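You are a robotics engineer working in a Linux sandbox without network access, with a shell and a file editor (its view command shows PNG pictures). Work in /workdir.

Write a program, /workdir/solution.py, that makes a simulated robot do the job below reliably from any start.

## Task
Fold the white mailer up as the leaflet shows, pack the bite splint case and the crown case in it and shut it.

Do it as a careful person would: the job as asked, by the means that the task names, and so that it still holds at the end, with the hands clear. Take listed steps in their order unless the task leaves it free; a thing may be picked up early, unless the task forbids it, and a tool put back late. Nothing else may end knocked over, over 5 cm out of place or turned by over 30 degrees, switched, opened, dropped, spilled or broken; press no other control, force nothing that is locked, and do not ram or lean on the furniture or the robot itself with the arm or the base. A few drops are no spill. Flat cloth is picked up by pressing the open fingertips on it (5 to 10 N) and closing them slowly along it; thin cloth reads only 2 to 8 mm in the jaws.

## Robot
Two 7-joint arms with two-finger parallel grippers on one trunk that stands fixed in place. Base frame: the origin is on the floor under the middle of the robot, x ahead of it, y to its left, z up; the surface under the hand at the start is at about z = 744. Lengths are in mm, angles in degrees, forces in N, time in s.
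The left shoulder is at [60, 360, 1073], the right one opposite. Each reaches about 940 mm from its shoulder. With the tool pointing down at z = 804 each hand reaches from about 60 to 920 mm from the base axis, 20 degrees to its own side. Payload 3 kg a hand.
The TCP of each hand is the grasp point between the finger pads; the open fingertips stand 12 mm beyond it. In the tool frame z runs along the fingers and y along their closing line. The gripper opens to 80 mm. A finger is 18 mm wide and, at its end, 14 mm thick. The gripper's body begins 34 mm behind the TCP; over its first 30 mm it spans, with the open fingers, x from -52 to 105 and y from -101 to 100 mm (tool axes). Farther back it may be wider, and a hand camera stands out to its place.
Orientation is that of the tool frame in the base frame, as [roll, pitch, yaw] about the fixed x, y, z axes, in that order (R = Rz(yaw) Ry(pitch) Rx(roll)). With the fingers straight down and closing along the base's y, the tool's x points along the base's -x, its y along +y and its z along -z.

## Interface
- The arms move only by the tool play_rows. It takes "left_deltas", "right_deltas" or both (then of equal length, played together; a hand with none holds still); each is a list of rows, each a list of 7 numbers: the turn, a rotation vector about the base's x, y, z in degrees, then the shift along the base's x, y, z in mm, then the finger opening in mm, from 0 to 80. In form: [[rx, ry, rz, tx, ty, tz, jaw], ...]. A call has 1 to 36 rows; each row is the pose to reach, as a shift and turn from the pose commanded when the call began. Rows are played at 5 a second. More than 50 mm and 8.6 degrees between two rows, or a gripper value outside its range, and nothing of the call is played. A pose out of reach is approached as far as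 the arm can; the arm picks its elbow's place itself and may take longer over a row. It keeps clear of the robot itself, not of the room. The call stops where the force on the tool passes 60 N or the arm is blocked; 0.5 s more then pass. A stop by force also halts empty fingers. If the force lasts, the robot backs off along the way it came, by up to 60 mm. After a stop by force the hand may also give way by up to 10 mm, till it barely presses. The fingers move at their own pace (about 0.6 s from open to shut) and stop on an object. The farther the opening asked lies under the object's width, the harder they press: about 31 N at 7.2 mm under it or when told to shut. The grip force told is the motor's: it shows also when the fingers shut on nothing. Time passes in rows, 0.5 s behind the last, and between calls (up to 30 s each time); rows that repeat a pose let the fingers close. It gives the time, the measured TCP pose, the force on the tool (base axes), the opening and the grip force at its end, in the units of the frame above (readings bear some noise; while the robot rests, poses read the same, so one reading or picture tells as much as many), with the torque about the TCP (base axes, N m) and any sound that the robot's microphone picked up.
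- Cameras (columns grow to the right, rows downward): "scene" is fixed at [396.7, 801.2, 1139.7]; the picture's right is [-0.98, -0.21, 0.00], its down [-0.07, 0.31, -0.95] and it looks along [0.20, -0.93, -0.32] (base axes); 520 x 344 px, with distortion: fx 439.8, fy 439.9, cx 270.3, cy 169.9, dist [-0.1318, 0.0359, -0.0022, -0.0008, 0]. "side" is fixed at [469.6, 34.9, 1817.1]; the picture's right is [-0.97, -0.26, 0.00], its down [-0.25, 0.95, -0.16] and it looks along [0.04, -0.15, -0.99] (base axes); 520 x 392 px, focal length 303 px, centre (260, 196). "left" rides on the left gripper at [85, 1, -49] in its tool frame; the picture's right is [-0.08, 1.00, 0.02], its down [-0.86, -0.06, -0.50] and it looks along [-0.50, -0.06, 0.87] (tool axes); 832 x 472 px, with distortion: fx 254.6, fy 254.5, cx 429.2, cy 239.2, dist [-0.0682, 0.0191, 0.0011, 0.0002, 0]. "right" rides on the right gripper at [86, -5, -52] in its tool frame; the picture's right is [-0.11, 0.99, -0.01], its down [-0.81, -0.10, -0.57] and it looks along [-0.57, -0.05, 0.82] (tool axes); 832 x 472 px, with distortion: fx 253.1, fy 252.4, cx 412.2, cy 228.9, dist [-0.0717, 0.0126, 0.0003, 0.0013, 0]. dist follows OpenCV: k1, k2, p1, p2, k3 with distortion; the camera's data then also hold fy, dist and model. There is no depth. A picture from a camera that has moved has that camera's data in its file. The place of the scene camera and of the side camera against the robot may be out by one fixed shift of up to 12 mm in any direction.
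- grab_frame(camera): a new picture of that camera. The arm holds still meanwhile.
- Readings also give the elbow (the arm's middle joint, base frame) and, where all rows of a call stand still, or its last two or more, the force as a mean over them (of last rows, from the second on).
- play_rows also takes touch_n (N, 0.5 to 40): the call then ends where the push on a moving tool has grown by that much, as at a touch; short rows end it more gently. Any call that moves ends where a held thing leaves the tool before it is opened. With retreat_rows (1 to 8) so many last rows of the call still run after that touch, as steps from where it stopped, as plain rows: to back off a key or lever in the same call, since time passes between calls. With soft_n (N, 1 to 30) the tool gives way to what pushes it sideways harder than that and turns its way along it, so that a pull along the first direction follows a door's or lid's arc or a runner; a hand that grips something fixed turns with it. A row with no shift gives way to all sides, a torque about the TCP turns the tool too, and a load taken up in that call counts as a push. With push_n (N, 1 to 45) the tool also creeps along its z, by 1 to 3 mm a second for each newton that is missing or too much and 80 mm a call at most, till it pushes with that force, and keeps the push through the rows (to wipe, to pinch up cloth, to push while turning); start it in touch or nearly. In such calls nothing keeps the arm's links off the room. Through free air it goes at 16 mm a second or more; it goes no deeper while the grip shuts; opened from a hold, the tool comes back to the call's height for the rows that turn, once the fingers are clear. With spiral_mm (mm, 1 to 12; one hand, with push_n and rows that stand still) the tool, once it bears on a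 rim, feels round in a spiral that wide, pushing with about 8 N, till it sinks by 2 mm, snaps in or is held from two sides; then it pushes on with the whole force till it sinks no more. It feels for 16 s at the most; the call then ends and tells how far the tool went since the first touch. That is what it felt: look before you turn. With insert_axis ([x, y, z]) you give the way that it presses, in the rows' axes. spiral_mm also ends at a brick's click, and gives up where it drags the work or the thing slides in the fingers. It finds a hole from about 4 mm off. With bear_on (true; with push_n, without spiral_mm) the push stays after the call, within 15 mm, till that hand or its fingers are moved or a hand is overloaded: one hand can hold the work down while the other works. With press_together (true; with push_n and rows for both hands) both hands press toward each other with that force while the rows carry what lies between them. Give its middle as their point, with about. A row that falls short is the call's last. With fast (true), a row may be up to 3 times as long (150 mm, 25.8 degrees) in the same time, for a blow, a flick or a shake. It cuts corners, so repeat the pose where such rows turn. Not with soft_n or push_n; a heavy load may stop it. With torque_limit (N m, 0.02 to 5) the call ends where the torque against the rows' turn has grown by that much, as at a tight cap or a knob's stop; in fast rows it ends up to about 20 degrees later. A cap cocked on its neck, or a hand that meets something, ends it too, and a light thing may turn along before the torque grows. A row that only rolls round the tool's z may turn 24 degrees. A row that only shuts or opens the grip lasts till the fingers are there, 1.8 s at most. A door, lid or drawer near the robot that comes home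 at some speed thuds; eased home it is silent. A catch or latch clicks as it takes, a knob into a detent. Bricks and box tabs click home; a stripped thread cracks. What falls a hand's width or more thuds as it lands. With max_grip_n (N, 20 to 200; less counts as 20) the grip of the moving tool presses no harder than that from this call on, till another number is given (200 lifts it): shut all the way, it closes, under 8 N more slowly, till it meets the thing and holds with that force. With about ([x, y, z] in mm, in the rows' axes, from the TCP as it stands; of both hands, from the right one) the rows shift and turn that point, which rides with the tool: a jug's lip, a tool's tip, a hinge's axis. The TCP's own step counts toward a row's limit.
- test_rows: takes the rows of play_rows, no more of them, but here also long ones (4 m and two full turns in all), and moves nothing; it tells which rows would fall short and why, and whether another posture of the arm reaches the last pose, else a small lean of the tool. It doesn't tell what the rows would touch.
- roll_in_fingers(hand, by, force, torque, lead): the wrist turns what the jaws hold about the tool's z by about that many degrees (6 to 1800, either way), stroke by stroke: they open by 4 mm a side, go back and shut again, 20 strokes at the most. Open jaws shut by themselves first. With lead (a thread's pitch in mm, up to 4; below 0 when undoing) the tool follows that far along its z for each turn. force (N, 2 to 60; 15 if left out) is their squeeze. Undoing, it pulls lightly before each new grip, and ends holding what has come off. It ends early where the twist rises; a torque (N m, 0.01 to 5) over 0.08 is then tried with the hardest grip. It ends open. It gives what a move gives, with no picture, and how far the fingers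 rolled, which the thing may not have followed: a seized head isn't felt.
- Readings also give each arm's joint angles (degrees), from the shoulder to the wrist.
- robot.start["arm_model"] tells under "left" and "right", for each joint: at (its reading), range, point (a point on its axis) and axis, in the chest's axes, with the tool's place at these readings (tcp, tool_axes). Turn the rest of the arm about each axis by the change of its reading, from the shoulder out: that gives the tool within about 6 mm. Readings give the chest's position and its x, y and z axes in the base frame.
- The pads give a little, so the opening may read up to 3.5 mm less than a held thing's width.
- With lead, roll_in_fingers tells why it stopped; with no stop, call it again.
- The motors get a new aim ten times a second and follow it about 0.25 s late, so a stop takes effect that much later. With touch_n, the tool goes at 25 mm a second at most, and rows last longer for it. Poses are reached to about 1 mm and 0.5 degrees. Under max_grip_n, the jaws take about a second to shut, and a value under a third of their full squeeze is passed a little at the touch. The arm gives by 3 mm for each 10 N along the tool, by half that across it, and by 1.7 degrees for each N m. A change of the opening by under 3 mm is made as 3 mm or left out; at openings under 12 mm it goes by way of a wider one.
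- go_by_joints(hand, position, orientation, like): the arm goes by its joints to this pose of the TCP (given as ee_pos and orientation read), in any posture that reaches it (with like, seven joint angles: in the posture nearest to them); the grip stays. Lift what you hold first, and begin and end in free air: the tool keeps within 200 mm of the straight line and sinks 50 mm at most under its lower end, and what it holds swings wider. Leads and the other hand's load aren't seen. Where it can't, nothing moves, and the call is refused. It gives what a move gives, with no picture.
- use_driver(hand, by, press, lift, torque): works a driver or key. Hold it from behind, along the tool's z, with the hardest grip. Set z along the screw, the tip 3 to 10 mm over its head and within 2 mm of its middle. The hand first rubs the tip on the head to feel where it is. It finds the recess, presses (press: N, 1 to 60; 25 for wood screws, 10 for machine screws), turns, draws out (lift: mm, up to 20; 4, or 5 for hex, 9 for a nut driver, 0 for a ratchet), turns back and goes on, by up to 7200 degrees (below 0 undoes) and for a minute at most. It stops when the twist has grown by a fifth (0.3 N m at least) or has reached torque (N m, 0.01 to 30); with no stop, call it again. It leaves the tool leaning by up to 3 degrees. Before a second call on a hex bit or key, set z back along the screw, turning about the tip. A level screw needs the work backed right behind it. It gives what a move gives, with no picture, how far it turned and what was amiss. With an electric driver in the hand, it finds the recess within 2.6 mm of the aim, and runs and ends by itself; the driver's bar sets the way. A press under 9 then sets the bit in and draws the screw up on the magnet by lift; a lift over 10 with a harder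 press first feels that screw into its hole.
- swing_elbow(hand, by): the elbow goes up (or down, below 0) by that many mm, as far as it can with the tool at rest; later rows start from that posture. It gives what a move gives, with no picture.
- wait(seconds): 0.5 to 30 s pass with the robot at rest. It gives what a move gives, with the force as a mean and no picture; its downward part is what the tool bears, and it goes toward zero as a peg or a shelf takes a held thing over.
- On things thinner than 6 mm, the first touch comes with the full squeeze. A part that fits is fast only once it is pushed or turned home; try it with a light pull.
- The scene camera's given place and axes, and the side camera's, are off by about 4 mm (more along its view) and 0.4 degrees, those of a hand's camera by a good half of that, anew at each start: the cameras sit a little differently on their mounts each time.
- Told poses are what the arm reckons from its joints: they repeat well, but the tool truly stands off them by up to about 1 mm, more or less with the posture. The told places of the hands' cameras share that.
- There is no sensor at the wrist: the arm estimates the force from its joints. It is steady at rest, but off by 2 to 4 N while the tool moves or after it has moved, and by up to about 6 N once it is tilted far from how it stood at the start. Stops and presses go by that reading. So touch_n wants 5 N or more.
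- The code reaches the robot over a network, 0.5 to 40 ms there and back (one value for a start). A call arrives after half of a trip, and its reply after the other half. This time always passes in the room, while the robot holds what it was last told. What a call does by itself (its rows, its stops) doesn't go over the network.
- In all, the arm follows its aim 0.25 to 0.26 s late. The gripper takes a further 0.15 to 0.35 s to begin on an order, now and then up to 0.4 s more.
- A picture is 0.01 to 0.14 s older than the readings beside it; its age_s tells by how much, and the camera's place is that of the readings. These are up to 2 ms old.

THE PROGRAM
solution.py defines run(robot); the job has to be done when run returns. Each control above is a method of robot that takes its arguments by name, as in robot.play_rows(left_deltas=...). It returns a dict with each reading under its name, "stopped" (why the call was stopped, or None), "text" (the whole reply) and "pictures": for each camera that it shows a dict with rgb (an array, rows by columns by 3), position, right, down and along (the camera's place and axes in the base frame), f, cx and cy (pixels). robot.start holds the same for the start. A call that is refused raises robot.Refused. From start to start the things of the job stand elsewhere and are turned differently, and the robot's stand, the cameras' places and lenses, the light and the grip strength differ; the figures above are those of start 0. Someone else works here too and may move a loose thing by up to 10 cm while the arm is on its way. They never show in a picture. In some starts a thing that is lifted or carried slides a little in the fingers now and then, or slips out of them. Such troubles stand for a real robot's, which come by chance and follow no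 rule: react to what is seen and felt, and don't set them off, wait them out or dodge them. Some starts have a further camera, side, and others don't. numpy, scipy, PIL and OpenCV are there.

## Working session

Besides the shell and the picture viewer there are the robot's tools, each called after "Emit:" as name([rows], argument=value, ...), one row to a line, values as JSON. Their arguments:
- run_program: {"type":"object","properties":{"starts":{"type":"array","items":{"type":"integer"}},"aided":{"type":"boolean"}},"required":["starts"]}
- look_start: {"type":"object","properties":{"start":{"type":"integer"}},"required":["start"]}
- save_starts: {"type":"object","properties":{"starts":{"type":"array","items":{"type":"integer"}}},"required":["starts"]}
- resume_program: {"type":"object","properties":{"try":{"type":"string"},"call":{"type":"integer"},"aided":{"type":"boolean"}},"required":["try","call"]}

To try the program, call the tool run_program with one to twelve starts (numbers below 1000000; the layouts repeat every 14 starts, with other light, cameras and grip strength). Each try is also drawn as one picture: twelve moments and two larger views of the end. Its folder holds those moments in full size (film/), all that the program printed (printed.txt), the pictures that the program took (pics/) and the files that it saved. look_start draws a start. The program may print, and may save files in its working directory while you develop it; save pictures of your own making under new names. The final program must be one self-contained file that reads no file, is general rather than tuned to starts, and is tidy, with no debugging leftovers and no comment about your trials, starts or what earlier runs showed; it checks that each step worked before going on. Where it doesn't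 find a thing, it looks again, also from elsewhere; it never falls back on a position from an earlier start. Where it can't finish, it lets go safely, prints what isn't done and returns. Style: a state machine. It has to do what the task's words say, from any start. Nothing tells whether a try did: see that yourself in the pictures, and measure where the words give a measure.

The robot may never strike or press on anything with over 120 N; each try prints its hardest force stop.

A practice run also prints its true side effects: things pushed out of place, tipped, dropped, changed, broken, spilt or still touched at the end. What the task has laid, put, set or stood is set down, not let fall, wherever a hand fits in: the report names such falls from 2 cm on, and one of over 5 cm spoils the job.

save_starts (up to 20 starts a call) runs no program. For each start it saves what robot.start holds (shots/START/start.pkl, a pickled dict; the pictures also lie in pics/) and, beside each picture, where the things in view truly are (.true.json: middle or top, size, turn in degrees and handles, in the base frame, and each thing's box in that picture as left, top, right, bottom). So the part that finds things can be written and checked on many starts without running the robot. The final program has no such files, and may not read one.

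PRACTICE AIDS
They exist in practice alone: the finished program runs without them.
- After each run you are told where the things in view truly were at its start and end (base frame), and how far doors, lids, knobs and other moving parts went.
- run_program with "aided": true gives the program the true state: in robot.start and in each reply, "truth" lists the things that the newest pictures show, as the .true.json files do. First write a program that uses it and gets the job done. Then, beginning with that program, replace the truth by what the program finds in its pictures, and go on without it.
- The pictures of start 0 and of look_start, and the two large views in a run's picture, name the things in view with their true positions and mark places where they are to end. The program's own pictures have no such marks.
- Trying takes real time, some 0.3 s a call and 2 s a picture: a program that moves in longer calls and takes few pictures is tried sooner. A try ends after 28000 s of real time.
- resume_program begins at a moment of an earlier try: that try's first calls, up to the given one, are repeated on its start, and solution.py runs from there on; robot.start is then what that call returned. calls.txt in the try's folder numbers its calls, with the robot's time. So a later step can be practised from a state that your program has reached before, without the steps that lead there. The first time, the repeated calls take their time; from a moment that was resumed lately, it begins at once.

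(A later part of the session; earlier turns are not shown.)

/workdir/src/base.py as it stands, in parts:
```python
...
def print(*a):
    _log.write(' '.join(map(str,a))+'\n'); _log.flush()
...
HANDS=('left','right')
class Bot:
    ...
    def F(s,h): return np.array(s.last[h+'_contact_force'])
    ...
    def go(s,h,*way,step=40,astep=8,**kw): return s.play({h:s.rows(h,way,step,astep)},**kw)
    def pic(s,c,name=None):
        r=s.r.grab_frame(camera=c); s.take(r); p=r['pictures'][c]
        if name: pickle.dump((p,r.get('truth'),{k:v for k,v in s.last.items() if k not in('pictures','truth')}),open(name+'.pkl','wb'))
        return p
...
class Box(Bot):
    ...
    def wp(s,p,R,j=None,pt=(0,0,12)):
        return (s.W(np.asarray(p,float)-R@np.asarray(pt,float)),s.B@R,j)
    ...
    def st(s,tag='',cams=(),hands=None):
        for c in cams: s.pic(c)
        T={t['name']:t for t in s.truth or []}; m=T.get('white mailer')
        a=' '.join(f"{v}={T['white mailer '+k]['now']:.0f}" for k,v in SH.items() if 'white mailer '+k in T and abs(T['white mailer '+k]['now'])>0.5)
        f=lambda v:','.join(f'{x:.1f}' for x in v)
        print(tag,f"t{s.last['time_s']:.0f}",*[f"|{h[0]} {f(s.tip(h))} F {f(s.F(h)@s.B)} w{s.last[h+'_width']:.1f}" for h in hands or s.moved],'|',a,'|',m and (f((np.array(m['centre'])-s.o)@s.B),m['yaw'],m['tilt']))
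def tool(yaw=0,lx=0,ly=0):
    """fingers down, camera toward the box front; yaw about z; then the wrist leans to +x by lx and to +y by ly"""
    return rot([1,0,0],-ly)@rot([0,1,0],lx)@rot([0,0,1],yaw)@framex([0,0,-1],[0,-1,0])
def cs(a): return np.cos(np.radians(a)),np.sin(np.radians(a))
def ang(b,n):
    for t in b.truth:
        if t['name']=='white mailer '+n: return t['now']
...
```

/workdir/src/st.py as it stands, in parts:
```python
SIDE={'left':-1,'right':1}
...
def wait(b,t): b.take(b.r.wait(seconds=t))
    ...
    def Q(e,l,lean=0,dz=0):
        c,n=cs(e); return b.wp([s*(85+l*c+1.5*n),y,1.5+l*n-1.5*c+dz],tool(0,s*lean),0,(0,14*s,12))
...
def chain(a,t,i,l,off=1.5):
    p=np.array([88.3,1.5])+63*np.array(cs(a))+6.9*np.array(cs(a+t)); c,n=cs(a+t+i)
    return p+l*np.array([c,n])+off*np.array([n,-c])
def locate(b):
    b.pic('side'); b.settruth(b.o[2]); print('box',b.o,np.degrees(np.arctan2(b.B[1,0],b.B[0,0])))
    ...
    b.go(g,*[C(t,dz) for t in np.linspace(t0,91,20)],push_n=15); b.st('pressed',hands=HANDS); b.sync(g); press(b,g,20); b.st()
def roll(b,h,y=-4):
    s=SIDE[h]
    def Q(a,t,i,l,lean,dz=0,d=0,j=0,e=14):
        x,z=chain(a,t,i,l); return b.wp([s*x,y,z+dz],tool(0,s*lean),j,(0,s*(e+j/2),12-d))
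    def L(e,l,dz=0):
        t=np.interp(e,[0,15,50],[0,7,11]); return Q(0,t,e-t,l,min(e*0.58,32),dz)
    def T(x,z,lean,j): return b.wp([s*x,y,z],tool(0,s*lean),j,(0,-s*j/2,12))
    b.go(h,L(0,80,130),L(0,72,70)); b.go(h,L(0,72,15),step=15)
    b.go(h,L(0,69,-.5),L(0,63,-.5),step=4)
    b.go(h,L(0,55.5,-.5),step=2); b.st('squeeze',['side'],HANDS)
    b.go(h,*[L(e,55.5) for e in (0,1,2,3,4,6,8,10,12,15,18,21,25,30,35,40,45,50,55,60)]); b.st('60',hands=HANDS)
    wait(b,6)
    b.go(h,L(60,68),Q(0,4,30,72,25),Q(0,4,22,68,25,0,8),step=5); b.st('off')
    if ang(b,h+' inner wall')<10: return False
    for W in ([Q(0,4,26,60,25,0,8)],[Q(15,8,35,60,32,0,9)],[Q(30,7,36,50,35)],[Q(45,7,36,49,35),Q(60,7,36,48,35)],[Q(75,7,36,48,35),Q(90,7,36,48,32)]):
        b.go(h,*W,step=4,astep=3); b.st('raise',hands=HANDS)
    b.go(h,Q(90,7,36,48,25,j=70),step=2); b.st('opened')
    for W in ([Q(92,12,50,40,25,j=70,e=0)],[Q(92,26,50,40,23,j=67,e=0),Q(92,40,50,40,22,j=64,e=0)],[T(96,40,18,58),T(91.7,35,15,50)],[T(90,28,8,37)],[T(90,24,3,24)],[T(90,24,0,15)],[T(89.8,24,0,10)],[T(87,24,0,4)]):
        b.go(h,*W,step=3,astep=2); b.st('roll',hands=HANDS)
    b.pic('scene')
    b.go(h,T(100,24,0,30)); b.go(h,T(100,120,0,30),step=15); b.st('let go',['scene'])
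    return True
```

View /workdir/runs/023_start5/film.png

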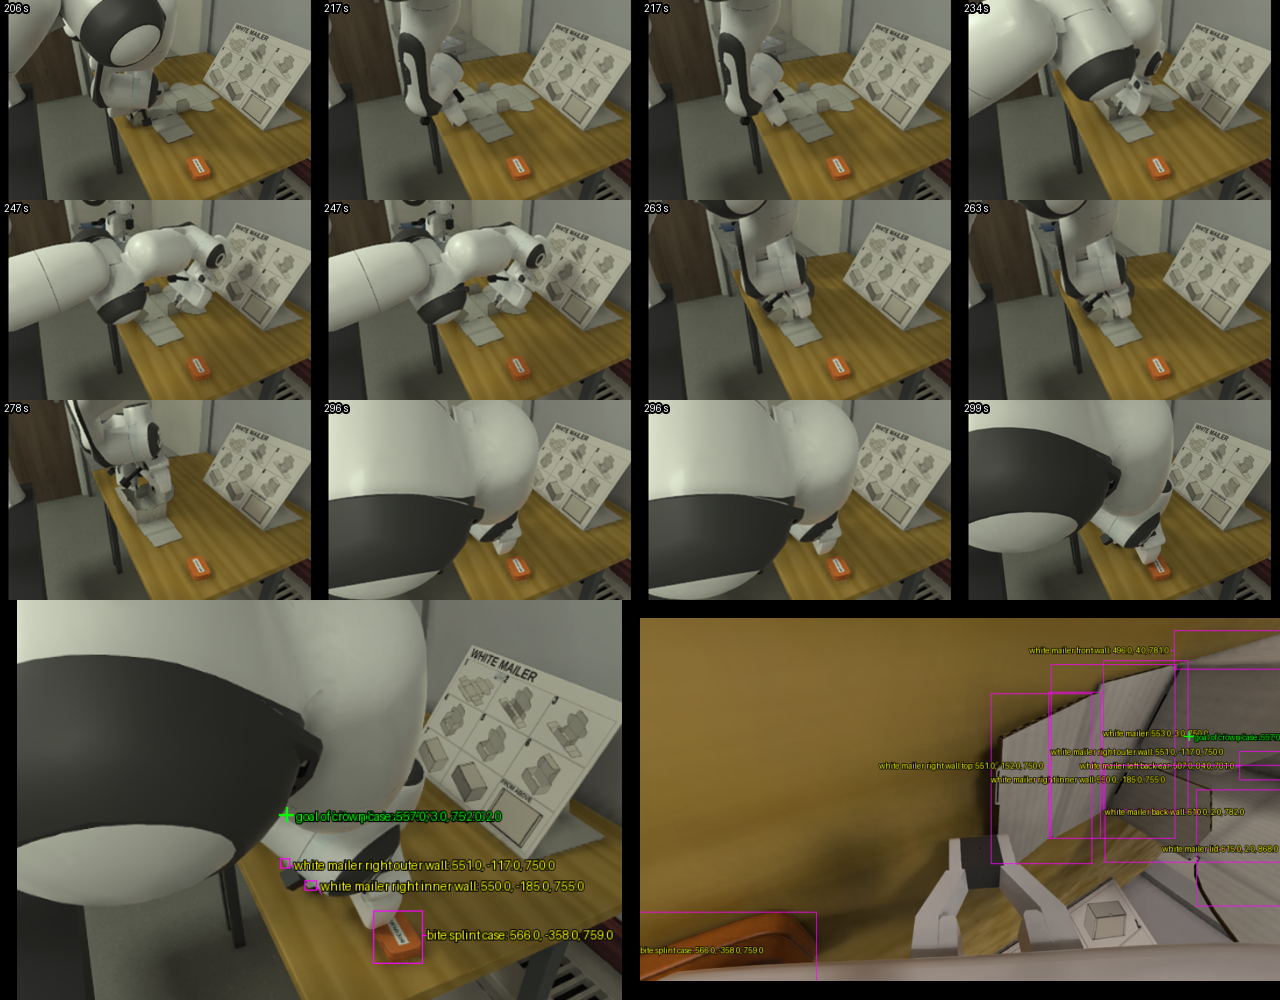

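```bash
cd /workdir && tail -15 $(./L)/calls.txt | cut -c1-150 && python3 - <<'E'
s=open('src/st.py').read()
a=s.index("    wait(b,6)\n    b.go(h,L(60,68)"); b=s.index("    b.pic('scene')\n    b.go(h,T(100,24")
s=s[:a]+'''    for W in ([Q(20,12,22,45,33)],[Q(30,10,22,45,33)],[Q(45,10,22,45,33),Q(60,10,22,45,33)],[Q(75,10,22,45,33),Q(90,10,22,45,30)]):
        b.go(h,*W,step=4,astep=3); b.st('raise',hands=HANDS)
    b.go(h,Q(90,10,22,45,25,j=70),step=2); b.st('opened')
    for W in ([Q(92,25,25,42,25,j=70,e=7)],[Q(92,40,25,40,25,j=70,e=0)],[Q(92,50,25,40,23,j=67,e=0),Q(92,65,25,40,22,j=64,e=0)],[T(96,40,18,58),T(91.7,35,15,50)],[T(90,28,8,37)],[T(90,24,3,24)],[T(90,24,0,15)],[T(89.8,24,0,10)],[T(87,24,0,4)]):
        b.go(h,*W,step=3,astep=2); b.st('roll',hands=HANDS)
'''+s[b:]
open('src/st.py','w').write(s)
E
cat > src/m.py <<'E'
def run(robot):
    b=Box(robot); b.o=np.array([0,0,748.8]); locate(b)
    roll(b,'right')
E
./mk
```

```text
90 266.8 s play_rows
91 269.0 s play_rows
92 273.6 s play_rows
93 275.1 s play_rows
94 276.2 s play_rows
95 278.1 s play_rows
96 278.2 s grab_frame
97 280.1 s play_rows
98 281.4 s play_rows
99 283.2 s play_rows
100 284.5 s play_rows
101 284.6 s grab_frame
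102 289.1 s play_rows
103 295.6 s wait
104 299.0 s play_rows
```

Emit:
resume_program(try="023_start5", call=96, aided=true)

```text
start 5: the program ran to its end; ended at 321 s after 25 calls; force stops 0; side effects: mailer left front ear is still touched; mailer left back ear is still touched; mailer left dust is still touched; picture: runs/024_start5/film.png
truly, at the start (base frame, mm): white mailer middle [614.0, 45.0, 750.0], turned -156.0 degrees; bite splint case middle [566.0, -358.0, 759.0], turned 80.0 degrees; white mailer inside top [616.0, 41.0, 752.0], turned -156.0 degrees; crown case middle [642.0, 339.0, 758.0], turned -21.0 degrees; white mailer right lid wing middle [594.0, -156.0, 750.0], turned to 0.0 degrees (shut 90.0, open 0.0); white mailer right back ear middle [549.0, -79.0, 750.0], turned to 0.0 degrees (shut 90.0, open 0.0); white mailer right inner wall middle [441.0, -33.0, 750.0], turned to -0.0 degrees (shut 90.0, open 0.0); white mailer right wall top middle [473.0, -18.0, 750.0], turned to -0.0 degrees (shut 90.0, open 0.0); white mailer left front ear middle [679.0, 169.0, 750.0], turned to -0.0 degrees (shut 90.0, open 0.0); white mailer right outer wall middle [504.0, -4.0, 750.0], turned to -0.0 degrees (shut 90.0, open 0.0); white mailer front wall middle [578.0, 125.0, 750.0], turned to 0.0 degrees (shut 90.0, open 0.0); white mailer lid middle [685.0, -114.0, 750.0], turned to -0.0 degrees (shut 90.0, open 0.0); white mailer back wall middle [650.0, -35.0, 750.0], turned to -0.0 degrees (shut 90.0, open 0.0); white mailer tuck flap middle [719.0, -189.0, 750.0], turned to -0.0 degrees (shut 90.0, open 0.0); white mailer left outer wall middle [723.0, 94.0, 750.0], turned to -0.0 degrees (shut 90.0, open 0.0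); white mailer left wall top middle [755.0, 109.0, 750.0], turned to 0.0 degrees (shut 90.0, open 0.0)
truly, at the end (base frame, mm): white mailer middle [553.0, 3.0, 750.0], turned -91.0 degrees; bite splint case middle [566.0, -358.0, 759.0], turned 80.0 degrees; white mailer inside top [557.0, 3.0, 752.0], turned -91.0 degrees; crown case middle [642.0, 339.0, 758.0], turned -21.0 degrees; white mailer left front ear middle [523.0, 85.0, 780.0], turned to 98.0 degrees (shut 90.0, open 0.0); white mailer left back ear middle [587.0, 84.0, 781.0], turned to 98.0 degrees (shut 90.0, open 0.0); white mailer right lid wing middle [614.0, -98.0, 868.0], turned to -0.2 degrees (shut 90.0, open 0.0); white mailer left outer wall middle [555.0, 123.0, 750.0], turned to 0.0 degrees (shut 90.0, open 0.0); white mailer left lid wing middle [618.0, 102.0, 868.0], turned to -3.1 degrees (shut 90.0, open 0.0); white mailer left wall top middle [555.0, 158.0, 750.0], turned to 0.0 degrees (shut 90.0, open 0.0); white mailer front wall middle [497.0, 4.0, 781.0], turned to 90.4 degrees (shut 90.0, open 0.0); white mailer back wall middle [611.0, 2.0, 782.0], turned to 87.8 degrees (shut 90.0, open 0.0); white mailer right front ear middle [520.0, -83.0, 780.0], turned to 87.4 degrees (shut 90.0, open 0.0); white mailer right back ear middle [584.0, -83.0, 781.0], turned to 88.0 degrees (shut 90.0, open 0.0); white mailer lid middle [616.0, 2.0, 868.0], turned to -1.7 degrees (shut 90.0, open 0.0); white mailer left inner wall middle [556.0, 192.0, 750.0], turned to -0.0 degrees (shut 90.0, open 0.0)
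truly, parts that move: white mailer right lid wing turns from 90 (shut) to 0 (open) degrees: 0 at the start, -0.2 to 0.4 on the way, -0.2 at the end; white mailer right back ear turns from 90 (shut) to 0 (open) degrees: 0 at the start, 0 to 93.7 on the way, 88 at the end; white mailer right inner wall turns from 90 (shut) to 0 (open) degrees: -0 at the start, -0 to 46.3 on the way, 19.9 at the end; white mailer right wall top turns from 90 (shut) to 0 (open) degrees: -0 at the start, -0 to 14.1 on the way, 0.4 at the end; white mailer left front ear turns from 90 (shut) to 0 (open) degrees: -0 at the start, -0 to 98 on the way, 98 at the end; white mailer right outer wall turns from 90 (shut) to 0 (open) degrees: -0 at the start, -0 to 3.4 on the way, 0 at the end; white mailer front wall turns from 90 (shut) to 0 (open) degrees: 0 at the start, 0 to 92.4 on the way, 90.4 at the end; white mailer lid turns from 90 (shut) to 0 (open) degrees: -0 at the start, -1.7 to -0 on the way, -1.7 at the end
```

```bash
cd /workdir && cat $(./L)/log.txt | cut -c1-240
```

```text
box [552.    1.  748.8] -89.99999999999999
squeeze t285 |l -80.6,0.9,49.9 F 0.2,-7.3,19.8 w0.0 |r 230.7,-4.2,-0.2 F 7.3,-1.5,1.4 w0.0 | F=90 B=87 lid=-2 Lw=-2 LFe=96 LBe=94 | ('-1.0,0.0,1.2', -90.0, 0)
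60 t289 |l -80.8,1.1,49.9 F -0.8,-6.0,19.0 w0.0 |r 201.5,-3.8,45.3 F 9.1,-0.0,5.0 w0.0 | F=90 B=88 lid=-1 Lw=-2 LFe=97 LBe=96 Rt=13 Ri=42 | ('-2.0,1.0,1.2', -91.0, 0)
raise t290 |l -80.9,1.2,49.8 F -1.1,-6.2,19.6 w0.0 |r 193.5,-4.1,54.6 F 2.1,2.2,-1.5 w0.0 | F=90 B=88 lid=-1 Lw=-2 LFe=97 LBe=96 Ro=3 Rt=14 Ri=46 | ('-2.0,1.0,1.2', -91.0, 0)
raise t292 |l -80.8,1.3,49.8 F -0.6,-6.1,19.2 w0.0 |r 182.4,-4.3,68.4 F 1.2,0.7,-1.1 w0.0 | F=90 B=88 lid=-1 Lw=-2 LFe=97 LBe=96 Ri=20 | ('-2.0,1.0,1.2', -91.0, 0)
raise t296 |l -80.6,1.4,49.7 F -0.1,-6.4,19.7 w0.0 |r 133.4,-3.7,99.7 F 1.7,0.2,0.5 w0.0 | F=90 B=88 Lw=-2 LFe=97 RFe=90 LBe=96 RBe=90 Ri=20 | ('-2.0,1.0,1.2', -91.0, 0)
raise t300 |l -80.5,1.6,49.6 F -0.6,-6.3,20.0 w0.0 |r 76.4,-4.0,102.8 F 0.1,1.1,-0.2 w0.0 | F=90 B=88 lid=-1 Lw=-2 LFe=97 RFe=90 LBe=97 RBe=90 | ('-2.0,1.0,1.2', -91.0, 0)
opened t304 |r 109.1,-4.4,89.5 F -1.3,0.5,-0.3 w70.0 | F=90 B=88 Lw=-2 LFe=97 RFe=90 LBe=97 RBe=90 | ('-2.0,1.0,1.2', -91.0, 0)
roll t306 |l -80.4,1.7,49.6 F 0.3,-5.7,18.9 w0.0 |r 88.9,-4.5,79.8 F 2.3,0.1,0.1 w70.0 | F=90 B=88 Lw=-3 LFe=97 RFe=90 LBe=97 RBe=90 | ('-2.0,1.0,1.2', -91.0, 0)
roll t307 |l -80.4,1.7,49.6 F 0.2,-5.6,19.0 w0.0 |r 77.0,-4.4,71.7 F 1.3,0.9,0.6 w70.0 | F=90 B=88 Lw=-3 LFe=97 RFe=90 LBe=97 RBe=90 | ('-2.0,1.0,1.2', -91.0, 0)
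roll t309 |l -80.5,1.6,49.3 F 0.5,-5.7,19.6 w0.0 |r 69.0,-3.8,55.5 F 0.8,1.4,0.0 w64.0 | F=90 B=88 Lw=-3 LFe=97 RFe=90 LBe=97 RBe=90 | ('-2.0,1.0,1.2', -91.0, 0)
roll t311 |l -80.4,1.7,49.2 F -1.7,-7.3,21.8 w0.0 |r 66.7,-4.3,41.6 F -0.7,0.7,0.2 w52.0 | F=90 B=88 Lw=-3 LFe=98 RFe=90 LBe=97 RBe=90 | ('-2.0,1.0,1.2', -91.0, 0)
roll t312 |l -80.2,1.8,49.0 F -0.9,-6.7,20.6 w0.0 |r 72.1,-3.7,30.9 F 0.0,0.0,0.3 w37.0 | F=90 B=88 Lw=-3 LFe=98 RFe=90 LBe=97 RBe=90 | ('-2.0,1.0,1.2', -91.0, 0)
roll t314 |l -80.1,1.8,49.0 F -0.7,-6.8,20.5 w0.0 |r 77.8,-3.9,24.9 F -0.8,-0.2,-0.2 w24.0 | F=90 B=88 Lw=-3 LFe=98 RFe=90 LBe=98 RBe=90 | ('-2.0,1.0,1.2', -91.0, 0)
roll t314 |l -80.1,1.9,49.0 F -0.4,-5.9,19.5 w0.0 |r 81.9,-4.5,24.7 F -1.3,-0.4,-0.7 w15.0 | F=90 B=88 Lw=-3 LFe=98 RFe=90 LBe=98 RBe=90 Ri=20 | ('-2.0,1.0,1.2', -91.0, 0)
roll t315 |l -80.1,1.9,49.0 F -1.3,-6.7,20.4 w0.0 |r 84.7,-4.1,24.4 F -0.4,0.0,-0.2 w12.0 | F=90 B=88 Lw=-3 LFe=98 RFe=90 LBe=98 RBe=90 Ri=20 | ('-2.0,1.0,1.2', -91.0, 0)
roll t318 |l -80.1,1.9,48.9 F -1.1,-6.5,20.5 w0.0 |r 85.2,-3.9,24.0 F -1.1,-0.2,-0.3 w4.8 | F=90 B=88 Lw=-3 LFe=98 RFe=87 LBe=98 RBe=88 Ri=20 | ('-2.0,1.0,1.2', -91.0, 0)
let go t321 |r 84.8,-4.3,119.7 F -0.9,0.8,-1.2 w29.6 | F=90 B=88 lid=-2 Lw=-3 LFe=98 RFe=87 LBe=98 RBe=88 | ('-2.0,1.0,1.2', -91.0, 0)
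```

```bash
cd /workdir && python3 - <<'E'
s=open('src/st.py').read()
a=s.index("def roll(")
s=s[:a]+'''def roll(b,h,y=-4):
    s=SIDE[h]
    def C(x,z,lean,j=0,e=14): return b.wp([s*x,y,z],tool(0,s*lean),j,(0,s*(e+j/2),12))
    def L(e,l,dz=0):
        t=np.interp(e,[0,15,50],[0,7,12]); x,z=chain(0,t,e-t,l); return C(x,z+dz,e*0.2)
    def T(x,z,lean,j): return b.wp([s*x,y,z],tool(0,s*lean),j,(0,-s*j/2,12))
    def A(t): c,n=cs(t); return C(88.3+92*c,1.5+92*n,np.interp(t,[60,110],[30,25]))
    b.go(h,L(0,80,130),L(0,72,70)); b.go(h,L(0,72,15),step=15)
    b.go(h,L(0,69,-.8),L(0,63,-.8),step=4)
    b.go(h,L(0,55.5,-.8),step=2); b.st('squeeze',['side'],HANDS)
    b.go(h,*[L(e,55.5) for e in (0,1,2,3,4,6,8,10,12,15,18,21,25,30,35,40,45,50)]); b.st('50',hands=HANDS)
    wait(b,5)
    b.go(h,L(50,68),L(30,72),C(225,14,20),step=5); b.st('off')
    if ang(b,h+' inner wall')<10: return False
    for W in ([C(211,15,20)],[C(203,28,25)],[C(191,38,30)],[C(180,40,30)],[A(30)],[A(45),A(60)],[A(75),A(90)],[A(100),A(110)]):
        b.go(h,*W,step=4,astep=3); b.st('raise')
    b.go(h,C(56,88,25,62),step=8,astep=3) if 0 else b.go(h,*[C(56,88,25,j) for j in range(4,61,4)]); b.st('opened')
    for W in ([C(55,80,25,60,0)],[C(45,70,22,60,0)],[T(96,40,18,58)],[T(91.7,35,15,50)],[T(90,28,8,37)],[T(90,24,3,24)],[T(90,24,0,15)],[T(89.8,24,0,10)],[T(87,24,0,4)]):
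        b.go(h,*W,step=3,astep=2); b.st('roll',hands=HANDS)
    b.pic('scene')
    b.go(h,T(100,24,0,30)); b.go(h,T(100,120,0,30),step=15); b.st('let go',['scene',h])
    return True
'''
open('src/st.py','w').write(s)
E
./mk
```

```text
(no output)
```

Emit:
resume_program(try="023_start5", call=96, aided=true)

```text
start 5: the program ran to its end; ended at 341 s after 32 calls; force stops 1, the hardest at 75 N; side effects: none; picture: runs/025_start5/film.png
truly, at the start (base frame, mm): white mailer middle [614.0, 45.0, 750.0], turned -156.0 degrees; bite splint case middle [566.0, -358.0, 759.0], turned 80.0 degrees; white mailer inside top [616.0, 41.0, 752.0], turned -156.0 degrees; crown case middle [642.0, 339.0, 758.0], turned -21.0 degrees; white mailer right lid wing middle [594.0, -156.0, 750.0], turned to 0.0 degrees (shut 90.0, open 0.0); white mailer right back ear middle [549.0, -79.0, 750.0], turned to 0.0 degrees (shut 90.0, open 0.0); white mailer right inner wall middle [441.0, -33.0, 750.0], turned to -0.0 degrees (shut 90.0, open 0.0); white mailer right wall top middle [473.0, -18.0, 750.0], turned to -0.0 degrees (shut 90.0, open 0.0); white mailer left front ear middle [679.0, 169.0, 750.0], turned to -0.0 degrees (shut 90.0, open 0.0); white mailer right outer wall middle [504.0, -4.0, 750.0], turned to -0.0 degrees (shut 90.0, open 0.0); white mailer front wall middle [578.0, 125.0, 750.0], turned to 0.0 degrees (shut 90.0, open 0.0); white mailer lid middle [685.0, -114.0, 750.0], turned to -0.0 degrees (shut 90.0, open 0.0); white mailer back wall middle [650.0, -35.0, 750.0], turned to -0.0 degrees (shut 90.0, open 0.0); white mailer tuck flap middle [719.0, -189.0, 750.0], turned to -0.0 degrees (shut 90.0, open 0.0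); white mailer left outer wall middle [723.0, 94.0, 750.0], turned to -0.0 degrees (shut 90.0, open 0.0); white mailer left wall top middle [755.0, 109.0, 750.0], turned to 0.0 degrees (shut 90.0, open 0.0)
truly, at the end (base frame, mm): white mailer middle [553.0, 32.0, 750.0], turned -91.0 degrees; bite splint case middle [566.0, -358.0, 759.0], turned 80.0 degrees; white mailer inside top [557.0, 32.0, 752.0], turned -91.0 degrees; crown case middle [642.0, 339.0, 758.0], turned -21.0 degrees; white mailer left front ear middle [500.0, 116.0, 789.0], turned to 93.9 degrees (shut 90.0, open 0.0); white mailer left back ear middle [616.0, 114.0, 789.0], turned to 93.5 degrees (shut 90.0, open 0.0); white mailer right inner wall middle [551.0, -106.0, 808.0], turned to 3.0 degrees (shut 90.0, open 0.0); white mailer left outer wall middle [555.0, 152.0, 750.0], turned to 0.0 degrees (shut 90.0, open 0.0); white mailer front wall middle [478.0, 33.0, 775.0], turned to 53.2 degrees (shut 90.0, open 0.0); white mailer back wall middle [633.0, 30.0, 772.0], turned to 43.5 degrees (shut 90.0, open 0.0); white mailer right wall top middle [550.0, -115.0, 775.0], turned to 81.8 degrees (shut 90.0, open 0.0); white mailer right front ear middle [497.0, -51.0, 789.0], turned to 93.0 degrees (shut 90.0, open 0.0); white mailer right back ear middle [613.0, -53.0, 789.0], turned to 93.6 degrees (shut 90.0, open 0.0); white mailer right outer wall middle [551.0, -86.0, 761.0], turned to 20.1 degrees (shut 90.0, open 0.0); white mailer left wall top middle [556.0, 187.0, 750.0], turned to 0.0 degrees (shut 90.0, open 0.0); white mailer left inner wall middle [557.0, 221.0, 750.0], turned to 0.0 degrees (shut 90.0, open 0.0)
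truly, parts that move: white mailer right lid wing turns from 90 (shut) to 0 (open) degrees: 0 at the start, -0.2 to 0 on the way, -0.2 at the end; white mailer right back ear turns from 90 (shut) to 0 (open) degrees: 0 at the start, 0 to 107 on the way, 93.6 at the end; white mailer right inner wall turns from 90 (shut) to 0 (open) degrees: -0 at the start, -21.5 to 43.1 on the way, 3 at the end; white mailer right wall top turns from 90 (shut) to 0 (open) degrees: -0 at the start, -0 to 137.9 on the way, 81.8 at the end; white mailer left front ear turns from 90 (shut) to 0 (open) degrees: -0 at the start, -0 to 106.2 on the way, 93.9 at the end; white mailer right outer wall turns from 90 (shut) to 0 (open) degrees: -0 at the start, -0 to 79.1 on the way, 20.1 at the end; white mailer front wall turns from 90 (shut) to 0 (open) degrees: 0 at the start, 0 to 91.9 on the way, 53.2 at the end; white mailer lid turns from 90 (shut) to 0 (open) degrees: -0 at the start, -2 to -0 on the way, -2 at the end
```

```bash
cd /workdir && cat $(./L)/log.txt | cut -c1-240
```

```text
box [552.    1.  748.8] -89.99999999999999
squeeze t285 |l -80.3,0.9,49.9 F 0.4,-7.4,20.0 w0.0 |r 230.7,-4.2,-0.5 F 7.2,-2.1,3.9 w0.0 | F=90 B=87 lid=-2 Lw=-2 LFe=96 LBe=94 | ('0.0,0.0,1.2', -90.0, 0)
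50 t289 |l -80.8,2.0,49.5 F -2.2,-5.4,21.7 w0.0 |r 210.8,-4.1,43.1 F 6.0,-0.4,1.1 w0.0 | F=90 B=88 lid=-1 Lw=-3 LFe=98 LBe=97 Rt=19 Ri=27 | ('-2.0,1.0,1.2', -91.0, 0)
off t298 |r 237.1,-3.3,10.1 F -0.7,0.4,-1.0 w0.0 | F=90 B=88 lid=-2 Lw=-3 LFe=98 LBe=97 Rt=6 Ri=11 | ('-3.0,1.0,1.2', -91.0, 0)
raise t299 |r 224.9,-4.5,10.1 F 4.1,-1.3,0.2 w0.0 | F=90 B=88 lid=-2 Lw=-3 LFe=98 LBe=97 Rt=6 Ri=11 | ('-3.0,1.0,1.2', -91.0, 0)
raise t300 |r 215.4,-4.0,22.3 F 2.8,0.2,0.5 w0.0 | F=90 B=88 lid=-2 Lw=-3 LFe=98 LBe=98 Rt=12 Ri=19 | ('-3.0,1.0,1.2', -91.0, 0)
raise t302 |r 203.2,-4.4,31.6 F 2.1,0.6,-0.4 w0.0 | F=90 B=88 lid=-2 Lw=-4 LFe=100 LBe=99 Ro=5 Rt=16 Ri=22 | ('-3.0,1.0,1.2', -91.0, 0)
raise t303 |r 192.3,-4.4,33.2 F 5.6,-0.0,0.8 w0.0 | F=90 B=88 lid=-2 Lw=-4 LFe=100 RFe=90 LBe=99 Ro=2 Rt=21 Ri=32 | ('-3.0,1.0,1.2', -91.0, 0)
raise t304 |r 181.0,-4.3,41.0 F 3.0,0.4,-0.7 w0.0 | F=90 B=88 Lw=-4 LFe=100 RFe=90 LBe=99 RBe=90 Ro=4 Rt=25 Ri=40 | ('-3.0,1.0,1.2', -91.0, 0)
raise t308 |r 146.2,-4.4,74.1 F 3.3,1.5,-1.4 w0.0 | F=90 Lw=-4 LFe=100 RFe=90 LBe=99 RBe=90 Ro=31 Rt=29 Ri=42 | ('-3.0,1.0,1.2', -91.0, 0)
raise t311 |r 101.0,-4.1,87.5 F 2.2,0.9,0.2 w0.0 | F=90 Lw=-4 LFe=100 RFe=90 LBe=100 RBe=90 Ro=59 Rt=31 Ri=43 | ('-3.0,1.0,1.2', -91.0, 0)
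raise t314 |r 69.1,-3.9,82.8 F 1.5,0.2,0.9 w0.0 | F=90 Lw=-4 LFe=100 RFe=90 LBe=100 RBe=90 Ro=79 Rt=32 Ri=43 | ('-3.0,1.0,1.2', -91.0, 0)
opened t317 |r 96.5,-4.7,70.1 F 0.6,-1.1,2.7 w59.8 | F=90 Lw=-4 LFe=100 RFe=90 LBe=100 RBe=90 Ro=31 Rt=60 Ri=43 | ('-3.0,1.0,1.2', -91.0, 0)
roll t319 |l -80.1,2.7,48.7 F 0.7,-3.7,19.8 w0.0 |r 83.4,-4.3,69.0 F 3.2,-1.5,3.6 w59.8 | F=90 Lw=-4 LFe=100 RFe=90 LBe=100 RBe=90 Ro=38 Rt=78 Ri=41 | ('-3.0,1.0,1.2', -91.0, 0)
roll t320 |l -80.5,2.9,48.9 F -1.2,-3.7,22.1 w0.0 |r 77.6,-3.5,65.3 F 15.6,-6.4,18.3 w60.2 | F=90 Lw=-4 LFe=100 RFe=104 LBe=101 RBe=101 Ro=40 Rt=104 Ri=16 | ('-4.0,2.0,1.2', -91.0, 0)
roll t322 |l -80.2,3.0,48.8 F -2.3,-3.5,21.3 w0.0 |r 76.0,-3.2,60.7 F 20.4,-10.9,32.8 w58.4 | F=90 Lw=-4 LFe=101 RFe=109 LBe=102 RBe=104 Ro=40 Rt=129 Ri=-14 | ('-4.0,2.0,1.2', -91.0, 0)
roll t323 |l -81.1,3.1,47.3 F -3.1,0.3,17.8 w0.0 |r 75.7,-2.0,58.1 F 22.0,-9.0,43.1 w51.6 | F=91 Lw=-6 LFe=104 RFe=114 LBe=108 RBe=107 Ro=40 Rt=136 Ri=-22 | ('-7.0,3.0,1.2', -91.0, 0)
STOP stopped in row 1 (right hand): the force on the tool passed its limit at 75 N (the reading
roll t324 |l -80.8,5.2,48.2 F -0.2,1.6,2.9 w0.0 |r 77.4,0.3,58.7 F 2.8,1.6,5.3 w48.8 | F=92 B=61 LFe=106 RFe=94 LBe=95 RBe=98 Ro=38 Rt=113 Ri=3 | ('-10.0,4.0,1.2', -90.0, 0)
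roll t327 |l -81.8,4.1,46.4 F -0.5,1.5,0.1 w0.0 |r 73.5,-4.6,26.4 F -2.9,-0.9,9.1 w25.2 | F=53 B=44 LFe=94 RFe=93 LBe=94 RBe=94 Rt=131 Ri=13 | ('-34.0,1.0,1.2', -91.0, 0)
roll t330 |l -81.8,4.1,46.5 F -0.4,1.6,0.2 w0.0 |r 78.6,-4.7,25.7 F -1.6,-1.5,6.2 w23.2 | F=53 B=44 LFe=94 RFe=93 LBe=94 RBe=94 Rt=136 Ri=10 | ('-28.0,0.0,1.2', -90.0, 0)
roll t331 |l -81.7,4.1,46.4 F -0.4,1.6,0.4 w0.0 |r 80.3,-5.0,25.7 F -4.0,0.8,7.1 w23.0 | F=53 B=44 LFe=94 RFe=93 LBe=94 RBe=94 Rt=136 Ri=10 | ('-26.0,0.0,1.2', -90.0, 0)
roll t337 |l -81.7,4.1,46.5 F 0.0,0.1,-0.7 w0.0 |r 81.1,-4.9,26.0 F -2.4,-2.8,9.9 w22.6 | F=53 B=44 LFe=94 RFe=93 LBe=94 RBe=94 Rt=138 Ri=8 | ('-25.0,0.0,1.2', -90.0, 0)
SHORT right [-0.7  3.4  3.5]
SHORT right [-0.6 -1.6 -5.5]
let go t341 |r 86.5,-4.6,114.5 F 0.1,1.1,-2.0 w30.4 | F=53 B=44 LFe=94 RFe=93 LBe=94 RBe=94 Ro=20 Rt=82 Ri=3 | ('-31.0,1.0,1.2', -91.0, 0)
```

```bash
cd /workdir && python3 - <<'E'
s=open('src/st.py').read()
a=s.index("    for W in ([C(211,15,20)]")
s=s[:a]+'''    def I(x,z,lean,xo): return C(x,z,lean,(xo-x)/cs(lean)[0],0)
    for W in ([C(211,15,20),C(203,28,25),C(191,38,30),C(180,42,30),A(32),A(45)],[A(60,30),A(70,60)],[A(80,60),A(90,60)],[A(100,60),A(110,60)],[I(52,78,25,105)]):
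        b.go(h,*W,step=4,astep=3); b.st('raise')
    for W in ([I(48,72,25,91)],[I(46,64,24,90.5)],[I(46,54,20,90.5)],[I(48,44,16,90.5)],[I(53,35,12,90.5)],[I(60,28,8,90.5)],[I(68,24,3,90.5)],[I(75,23,0,90.5)],[I(79,23,0,90)],[I(82,23,0,87)]):
        r=b.go(h,*W,step=3,astep=2); b.st('roll')
        if np.linalg.norm(b.F(h))>35: return
    b.pic('scene')
    b.go(h,(None,None,30)); b.go(h,T(100,120,0,30),step=15); b.st('let go',['scene',h])
    return True
'''
s=s.replace("def A(t): c,n=cs(t); return C(88.3+92*c,1.5+92*n,np.interp(t,[60,110],[30,25]))","def A(t,j=0): c,n=cs(t); return C(88.3+92*c,1.5+92*n,np.interp(t,[32,60],[30,25]),j)")
open('src/st.py','w').write(s)
E
./mk
```

```text
(no output)
```

Emit:
resume_program(try="023_start5", call=96, aided=true)

```text
start 5: the program ran to its end; ended at 328 s after 29 calls; force stops 0; side effects: mailer left front ear is still touched; mailer left back ear is still touched; mailer left dust is still touched; picture: runs/026_start5/film.png
truly, at the start (base frame, mm): white mailer middle [614.0, 45.0, 750.0], turned -156.0 degrees; bite splint case middle [566.0, -358.0, 759.0], turned 80.0 degrees; white mailer inside top [616.0, 41.0, 752.0], turned -156.0 degrees; crown case middle [642.0, 339.0, 758.0], turned -21.0 degrees; white mailer right lid wing middle [594.0, -156.0, 750.0], turned to 0.0 degrees (shut 90.0, open 0.0); white mailer right back ear middle [549.0, -79.0, 750.0], turned to 0.0 degrees (shut 90.0, open 0.0); white mailer right inner wall middle [441.0, -33.0, 750.0], turned to -0.0 degrees (shut 90.0, open 0.0); white mailer right wall top middle [473.0, -18.0, 750.0], turned to -0.0 degrees (shut 90.0, open 0.0); white mailer left front ear middle [679.0, 169.0,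 750.0], turned to -0.0 degrees (shut 90.0, open 0.0); white mailer right outer wall middle [504.0, -4.0, 750.0], turned to -0.0 degrees (shut 90.0, open 0.0); white mailer front wall middle [578.0, 125.0, 750.0], turned to 0.0 degrees (shut 90.0, open 0.0); white mailer lid middle [685.0, -114.0, 750.0], turned to -0.0 degrees (shut 90.0, open 0.0); white mailer back wall middle [650.0, -35.0, 750.0], turned to -0.0 degrees (shut 90.0, open 0.0); white mailer tuck flap middle [719.0, -189.0, 750.0], turned to -0.0 degrees (shut 90.0, open 0.0); white mailer left outer wall middle [723.0, 94.0, 750.0], turned to -0.0 degrees (shut 90.0, open 0.0); white mailer left wall top middle [755.0, 109.0, 750.0], turned to 0.0 degrees (shut 90.0, open 0.0)
truly, at the end (base frame, mm): white mailer middle [553.0, 1.0, 750.0], turned -91.0 degrees; bite splint case middle [566.0, -358.0, 759.0], turned 80.0 degrees; white mailer inside top [557.0, 1.0, 752.0], turned -91.0 degrees; crown case middle [642.0, 339.0, 758.0], turned -21.0 degrees; white mailer left front ear middle [523.0, 84.0, 780.0], turned to 96.3 degrees (shut 90.0, open 0.0); white mailer left back ear middle [587.0, 82.0, 781.0], turned to 97.1 degrees (shut 90.0, open 0.0); white mailer right inner wall middle [551.0, -100.0, 824.0], turned to 38.2 degrees (shut 90.0, open 0.0); white mailer right lid wing middle [614.0, -100.0, 868.0], turned to -0.2 degrees (shut 90.0, open 0.0); white mailer left outer wall middle [555.0, 121.0, 750.0], turned to 0.1 degrees (shut 90.0, open 0.0); white mailer right wall top middle [551.0, -126.0, 802.0], turned to 54.3 degrees (shut 90.0, open 0.0); white mailer left lid wing middle [618.0, 100.0, 868.0], turned to -1.6 degrees (shut 90.0, open 0.0); white mailer left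 wall top middle [556.0, 156.0, 750.0], turned to 0.0 degrees (shut 90.0, open 0.0); white mailer right front ear middle [520.0, -84.0, 780.0], turned to 89.1 degrees (shut 90.0, open 0.0); white mailer right back ear middle [584.0, -85.0, 781.0], turned to 89.4 degrees (shut 90.0, open 0.0); white mailer front wall middle [497.0, 2.0, 781.0], turned to 90.7 degrees (shut 90.0, open 0.0); white mailer right outer wall middle [551.0, -107.0, 775.0], turned to 50.7 degrees (shut 90.0, open 0.0)
truly, parts that move: white mailer right lid wing turns from 90 (shut) to 0 (open) degrees: 0 at the start, -0.2 to 0 on the way, -0.2 at the end; white mailer right back ear turns from 90 (shut) to 0 (open) degrees: 0 at the start, 0 to 90.1 on the way, 89.4 at the end; white mailer right inner wall turns from 90 (shut) to 0 (open) degrees: -0 at the start, -0 to 68.7 on the way, 38.2 at the end; white mailer right wall top turns from 90 (shut) to 0 (open) degrees: -0 at the start, -0 to 98.1 on the way, 54.3 at the end; white mailer left front ear turns from 90 (shut) to 0 (open) degrees: -0 at the start, -0 to 98.8 on the way, 96.3 at the end; white mailer right outer wall turns from 90 (shut) to 0 (open) degrees: -0 at the start, -0 to 90.4 on the way, 50.7 at the end; white mailer front wall turns from 90 (shut) to 0 (open) degrees: 0 at the start, 0 to 90.7 on the way, 90.7 at the end; white mailer lid turns from 90 (shut) to 0 (open) degrees: -0 at the start, -1.6 to -0 on the way, -1.6 at the end
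```

```bash
cd /workdir && cat $(./L)/log.txt | cut -c1-240
```

```text
box [552.    1.  748.8] -89.99999999999999
squeeze t285 |l -80.3,0.9,49.9 F 0.4,-7.4,20.0 w0.0 |r 230.7,-4.2,-0.5 F 7.2,-2.1,3.9 w0.0 | F=90 B=87 lid=-2 Lw=-2 LFe=96 LBe=94 | ('0.0,0.0,1.2', -90.0, 0)
50 t289 |l -80.8,2.0,49.5 F -2.2,-5.4,21.7 w0.0 |r 210.8,-4.1,43.1 F 6.0,-0.4,1.1 w0.0 | F=90 B=88 lid=-1 Lw=-3 LFe=98 LBe=97 Rt=19 Ri=27 | ('-2.0,1.0,1.2', -91.0, 0)
off t298 |r 237.1,-3.3,10.1 F -0.7,0.4,-1.0 w0.0 | F=90 B=88 lid=-2 Lw=-3 LFe=98 LBe=97 Rt=6 Ri=11 | ('-3.0,1.0,1.2', -91.0, 0)
raise t303 |r 165.4,-4.0,60.7 F 3.9,2.2,-2.2 w0.0 | F=90 B=88 Lw=-3 LFe=99 RFe=90 LBe=98 RBe=90 Ro=18 Rt=27 Ri=41 | ('-3.0,1.0,1.2', -91.0, 0)
raise t305 |r 159.1,-4.2,69.7 F 1.8,1.1,-0.7 w59.6 | F=90 Lw=-3 LFe=99 RFe=90 LBe=98 RBe=90 Ro=42 Rt=29 Ri=42 | ('-3.0,1.0,1.2', -91.0, 0)
raise t307 |r 128.5,-3.9,75.0 F 3.4,1.7,0.4 w59.6 | F=90 Lw=-3 LFe=99 RFe=90 LBe=98 RBe=90 Ro=60 Rt=30 Ri=44 | ('-3.0,1.0,1.2', -91.0, 0)
raise t310 |r 96.5,-3.9,70.2 F 1.1,1.6,2.5 w59.8 | F=90 Lw=-3 LFe=99 RFe=90 LBe=99 RBe=90 Ro=80 Rt=31 Ri=43 | ('-3.0,1.0,1.2', -91.0, 0)
raise t311 |r 79.0,-4.1,65.5 F 3.3,2.0,0.9 w59.6 | F=90 Lw=-3 LFe=99 RFe=90 LBe=99 RBe=90 Ro=90 Rt=35 Ri=41 | ('-3.0,1.0,1.2', -91.0, 0)
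roll t313 |r 70.5,-4.3,62.5 F 4.1,0.5,2.7 w49.6 | F=90 Lw=-3 LFe=99 RFe=90 LBe=99 RBe=90 Ro=90 Rt=41 Ri=44 | ('-3.0,1.0,1.2', -91.0, 0)
roll t314 |r 68.5,-4.1,54.6 F 1.4,2.4,2.6 w49.6 | F=90 Lw=-3 LFe=99 RFe=90 LBe=99 RBe=90 Ro=90 Rt=51 Ri=47 | ('-3.0,1.0,1.2', -91.0, 0)
roll t316 |r 68.1,-4.3,46.7 F 0.5,-2.7,1.7 w46.8 | F=90 Lw=-3 LFe=99 RFe=90 LBe=99 RBe=90 Ro=90 Rt=66 Ri=47 | ('-3.0,1.0,1.2', -91.0, 0)
roll t318 |r 69.2,-4.2,38.7 F -0.2,0.2,2.8 w43.8 | F=90 Lw=-3 LFe=99 RFe=90 LBe=99 RBe=90 Ro=90 Rt=80 Ri=46 | ('-3.0,1.0,1.2', -91.0, 0)
roll t319 |r 71.4,-3.8,31.4 F -1.5,0.5,2.2 w37.8 | F=90 B=88 Lw=-3 LFe=99 RFe=90 LBe=99 RBe=90 Ro=89 Rt=96 Ri=45 | ('-3.0,1.0,1.2', -91.0, 0)
roll t320 |r 75.0,-4.4,27.2 F -1.3,-0.3,2.5 w31.2 | F=90 B=88 Lw=-3 LFe=99 RFe=90 LBe=99 RBe=90 Ro=89 Rt=98 Ri=55 | ('-3.0,1.0,1.2', -91.0, 0)
roll t321 |r 76.0,-4.2,25.6 F -8.3,2.3,4.6 w23.2 | F=90 B=88 Lw=-4 LFe=99 RFe=90 LBe=99 RBe=89 Ro=89 Rt=98 Ri=64 | ('-3.0,1.0,1.2', -91.0, 0)
roll t322 |r 76.0,-4.3,26.0 F -13.5,0.2,4.5 w21.8 | F=90 B=88 Lw=-3 LFe=98 RFe=90 LBe=99 RBe=89 Ro=89 Rt=97 Ri=64 | ('-3.0,1.0,1.2', -91.0, 0)
roll t323 |r 79.0,-4.4,26.6 F -12.3,-1.0,7.7 w21.0 | F=90 B=88 Lw=-2 LFe=96 RFe=90 LBe=97 RBe=89 Ro=89 Rt=94 Ri=68 | ('0.0,1.0,1.2', -91.0, 0)
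roll t324 |r 79.2,-4.5,26.6 F -11.9,-1.4,7.3 w21.0 | F=90 B=88 Lw=-2 LFe=96 RFe=90 LBe=97 RBe=89 Ro=89 Rt=94 Ri=69 | ('0.0,1.0,1.2', -91.0, 0)
SHORT right [-0.5  4.9  4.1]
SHORT right [-0.2 -4.8 -4.2]
let go t328 |r 90.0,-4.2,115.8 F -1.3,-0.6,-2.5 w30.4 | F=91 Lw=-2 LFe=96 RFe=89 LBe=97 RBe=89 Ro=51 Rt=54 Ri=38 | ('0.0,1.0,1.2', -91.0, 0)
```

```bash
cd /workdir && tail -12 $(./L)/calls.txt; cat > src/m.py <<'E'
def run(robot):
    b=Box(robot); b.o=np.array([0,0,748.8]); locate(b); h='right'
    b.st('start')
    r=b.go(h,(None,None,0),max_grip_n=200); b.st('shut'); print(r['text'])
    wait(b,2); b.st('wait',['right'])
    for k in range(3):
        b.go(h,(b.p[h]+[0,-2,0],),(None,),(None,)); b.st('push')
    b.pic('scene'); b.pic('right')
E
./mk
```

```text
114 317.6 s play_rows
115 319.2 s play_rows
116 320.1 s play_rows
117 321.3 s play_rows
118 322.2 s play_rows
119 323.4 s play_rows
120 324.1 s play_rows
121 324.1 s grab_frame
122 326.1 s play_rows
123 328.1 s play_rows
124 328.1 s grab_frame
125 328.1 s grab_frame
```

Emit:
resume_program(try="026_start5", call=118, aided=true)

```text
start 5: the program ran to its end; ended at 331 s after 9 calls; force stops 0; side effects: mailer left front ear is still touched; mailer left back ear is still touched; mailer right side is still touched; mailer right inner is still touched; mailer left dust is still touched; picture: runs/027_start5/film.png
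truly, at the start (base frame, mm): white mailer middle [614.0, 45.0, 750.0], turned -156.0 degrees; bite splint case middle [566.0, -358.0, 759.0], turned 80.0 degrees; white mailer inside top [616.0, 41.0, 752.0], turned -156.0 degrees; crown case middle [642.0, 339.0, 758.0], turned -21.0 degrees; white mailer right lid wing middle [594.0, -156.0, 750.0], turned to 0.0 degrees (shut 90.0, open 0.0); white mailer right back ear middle [549.0, -79.0, 750.0], turned to 0.0 degrees (shut 90.0, open 0.0); white mailer right inner wall middle [441.0, -33.0, 750.0], turned to -0.0 degrees (shut 90.0, open 0.0); white mailer right wall top middle [473.0, -18.0, 750.0], turned to -0.0 degrees (shut 90.0, open 0.0); white mailer left front ear middle [679.0, 169.0, 750.0], turned to -0.0 degrees (shut 90.0, open 0.0); white mailer right outer wall middle [504.0, -4.0, 750.0], turned to -0.0 degrees (shut 90.0, open 0.0); white mailer front wall middle [578.0, 125.0, 750.0], turned to 0.0 degrees (shut 90.0, open 0.0); white mailer lid middle [685.0, -114.0, 750.0], turned to -0.0 degrees (shut 90.0, open 0.0); white mailer back wall middle [650.0, -35.0, 750.0], turned to -0.0 degrees (shut 90.0, open 0.0); white mailer tuck flap middle [719.0, -189.0, 750.0], turned to -0.0 degrees (shut 90.0, open 0.0); white mailer left outer wall middle [723.0, 94.0, 750.0], turned to -0.0 degrees (shut 90.0, open 0.0); white mailer left wall top middle [755.0, 109.0, 750.0], turned to 0.0 degrees (shut 90.0, open 0.0)
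truly, at the end (base frame, mm): white mailer middle [554.0, 3.0, 750.0], turned -91.0 degrees; bite splint case middle [566.0, -358.0, 759.0], turned 80.0 degrees; crown case middle [642.0, 339.0, 758.0], turned -21.0 degrees; white mailer right inner wall middle [552.0, -79.0, 784.0], turned to 102.5 degrees (shut 90.0, open 0.0); white mailer right outer wall middle [552.0, -86.0, 782.0], turned to 89.7 degrees (shut 90.0, open 0.0); white mailer right wall top middle [552.0, -82.0, 814.0], turned to 77.8 degrees (shut 90.0, open 0.0); white mailer right front ear middle [521.0, -82.0, 780.0], turned to 89.5 degrees (shut 90.0, open 0.0); white mailer right back ear middle [585.0, -83.0, 781.0], turned to 89.5 degrees (shut 90.0, open 0.0); white mailer left front ear middle [523.0, 85.0, 780.0], turned to 97.4 degrees (shut 90.0, open 0.0); white mailer left back ear middle [588.0, 83.0, 781.0], turned to 100.0 degrees (shut 90.0, open 0.0); white mailer left outer wall middle [555.0, 123.0, 750.0], turned to 0.1 degrees (shut 90.0, open 0.0); white mailer left lid wing middle [619.0, 102.0, 868.0], turned to -3.5 degrees (shut 90.0, open 0.0); white mailer left wall top middle [556.0, 158.0, 750.0], turned to 0.0 degrees (shut 90.0, open 0.0); white mailer front wall middle [497.0, 4.0, 781.0], turned to 90.1 degrees (shut 90.0, open 0.0); white mailer back wall middle [611.0, 2.0, 782.0], turned to 88.1 degrees (shut 90.0, open 0.0); white mailer right lid wing middle [615.0, -98.0, 868.0], turned to -0.2 degrees (shut 90.0, open 0.0)
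truly, parts that move: white mailer right lid wing turns from 90 (shut) to 0 (open) degrees: 0 at the start, -0.2 to 0 on the way, -0.2 at the end; white mailer right back ear turns from 90 (shut) to 0 (open) degrees: 0 at the start, 0 to 90.1 on the way, 89.5 at the end; white mailer right inner wall turns from 90 (shut) to 0 (open) degrees: -0 at the start, -0 to 102.7 on the way, 102.5 at the end; white mailer right wall top turns from 90 (shut) to 0 (open) degrees: -0 at the start, -0 to 98.1 on the way, 77.8 at the end; white mailer left front ear turns from 90 (shut) to 0 (open) degrees: -0 at the start, -0 to 98.8 on the way, 97.4 at the end; white mailer right outer wall turns from 90 (shut) to 0 (open) degrees: -0 at the start, -0 to 90.4 on the way, 89.7 at the end; white mailer front wall turns from 90 (shut) to 0 (open) degrees: 0 at the start, 0 to 90.4 on the way, 90.1 at the end; white mailer lid turns from 90 (shut) to 0 (open) degrees: -0 at the start, -1.6 to -0 on the way, -1.6 at the end
```

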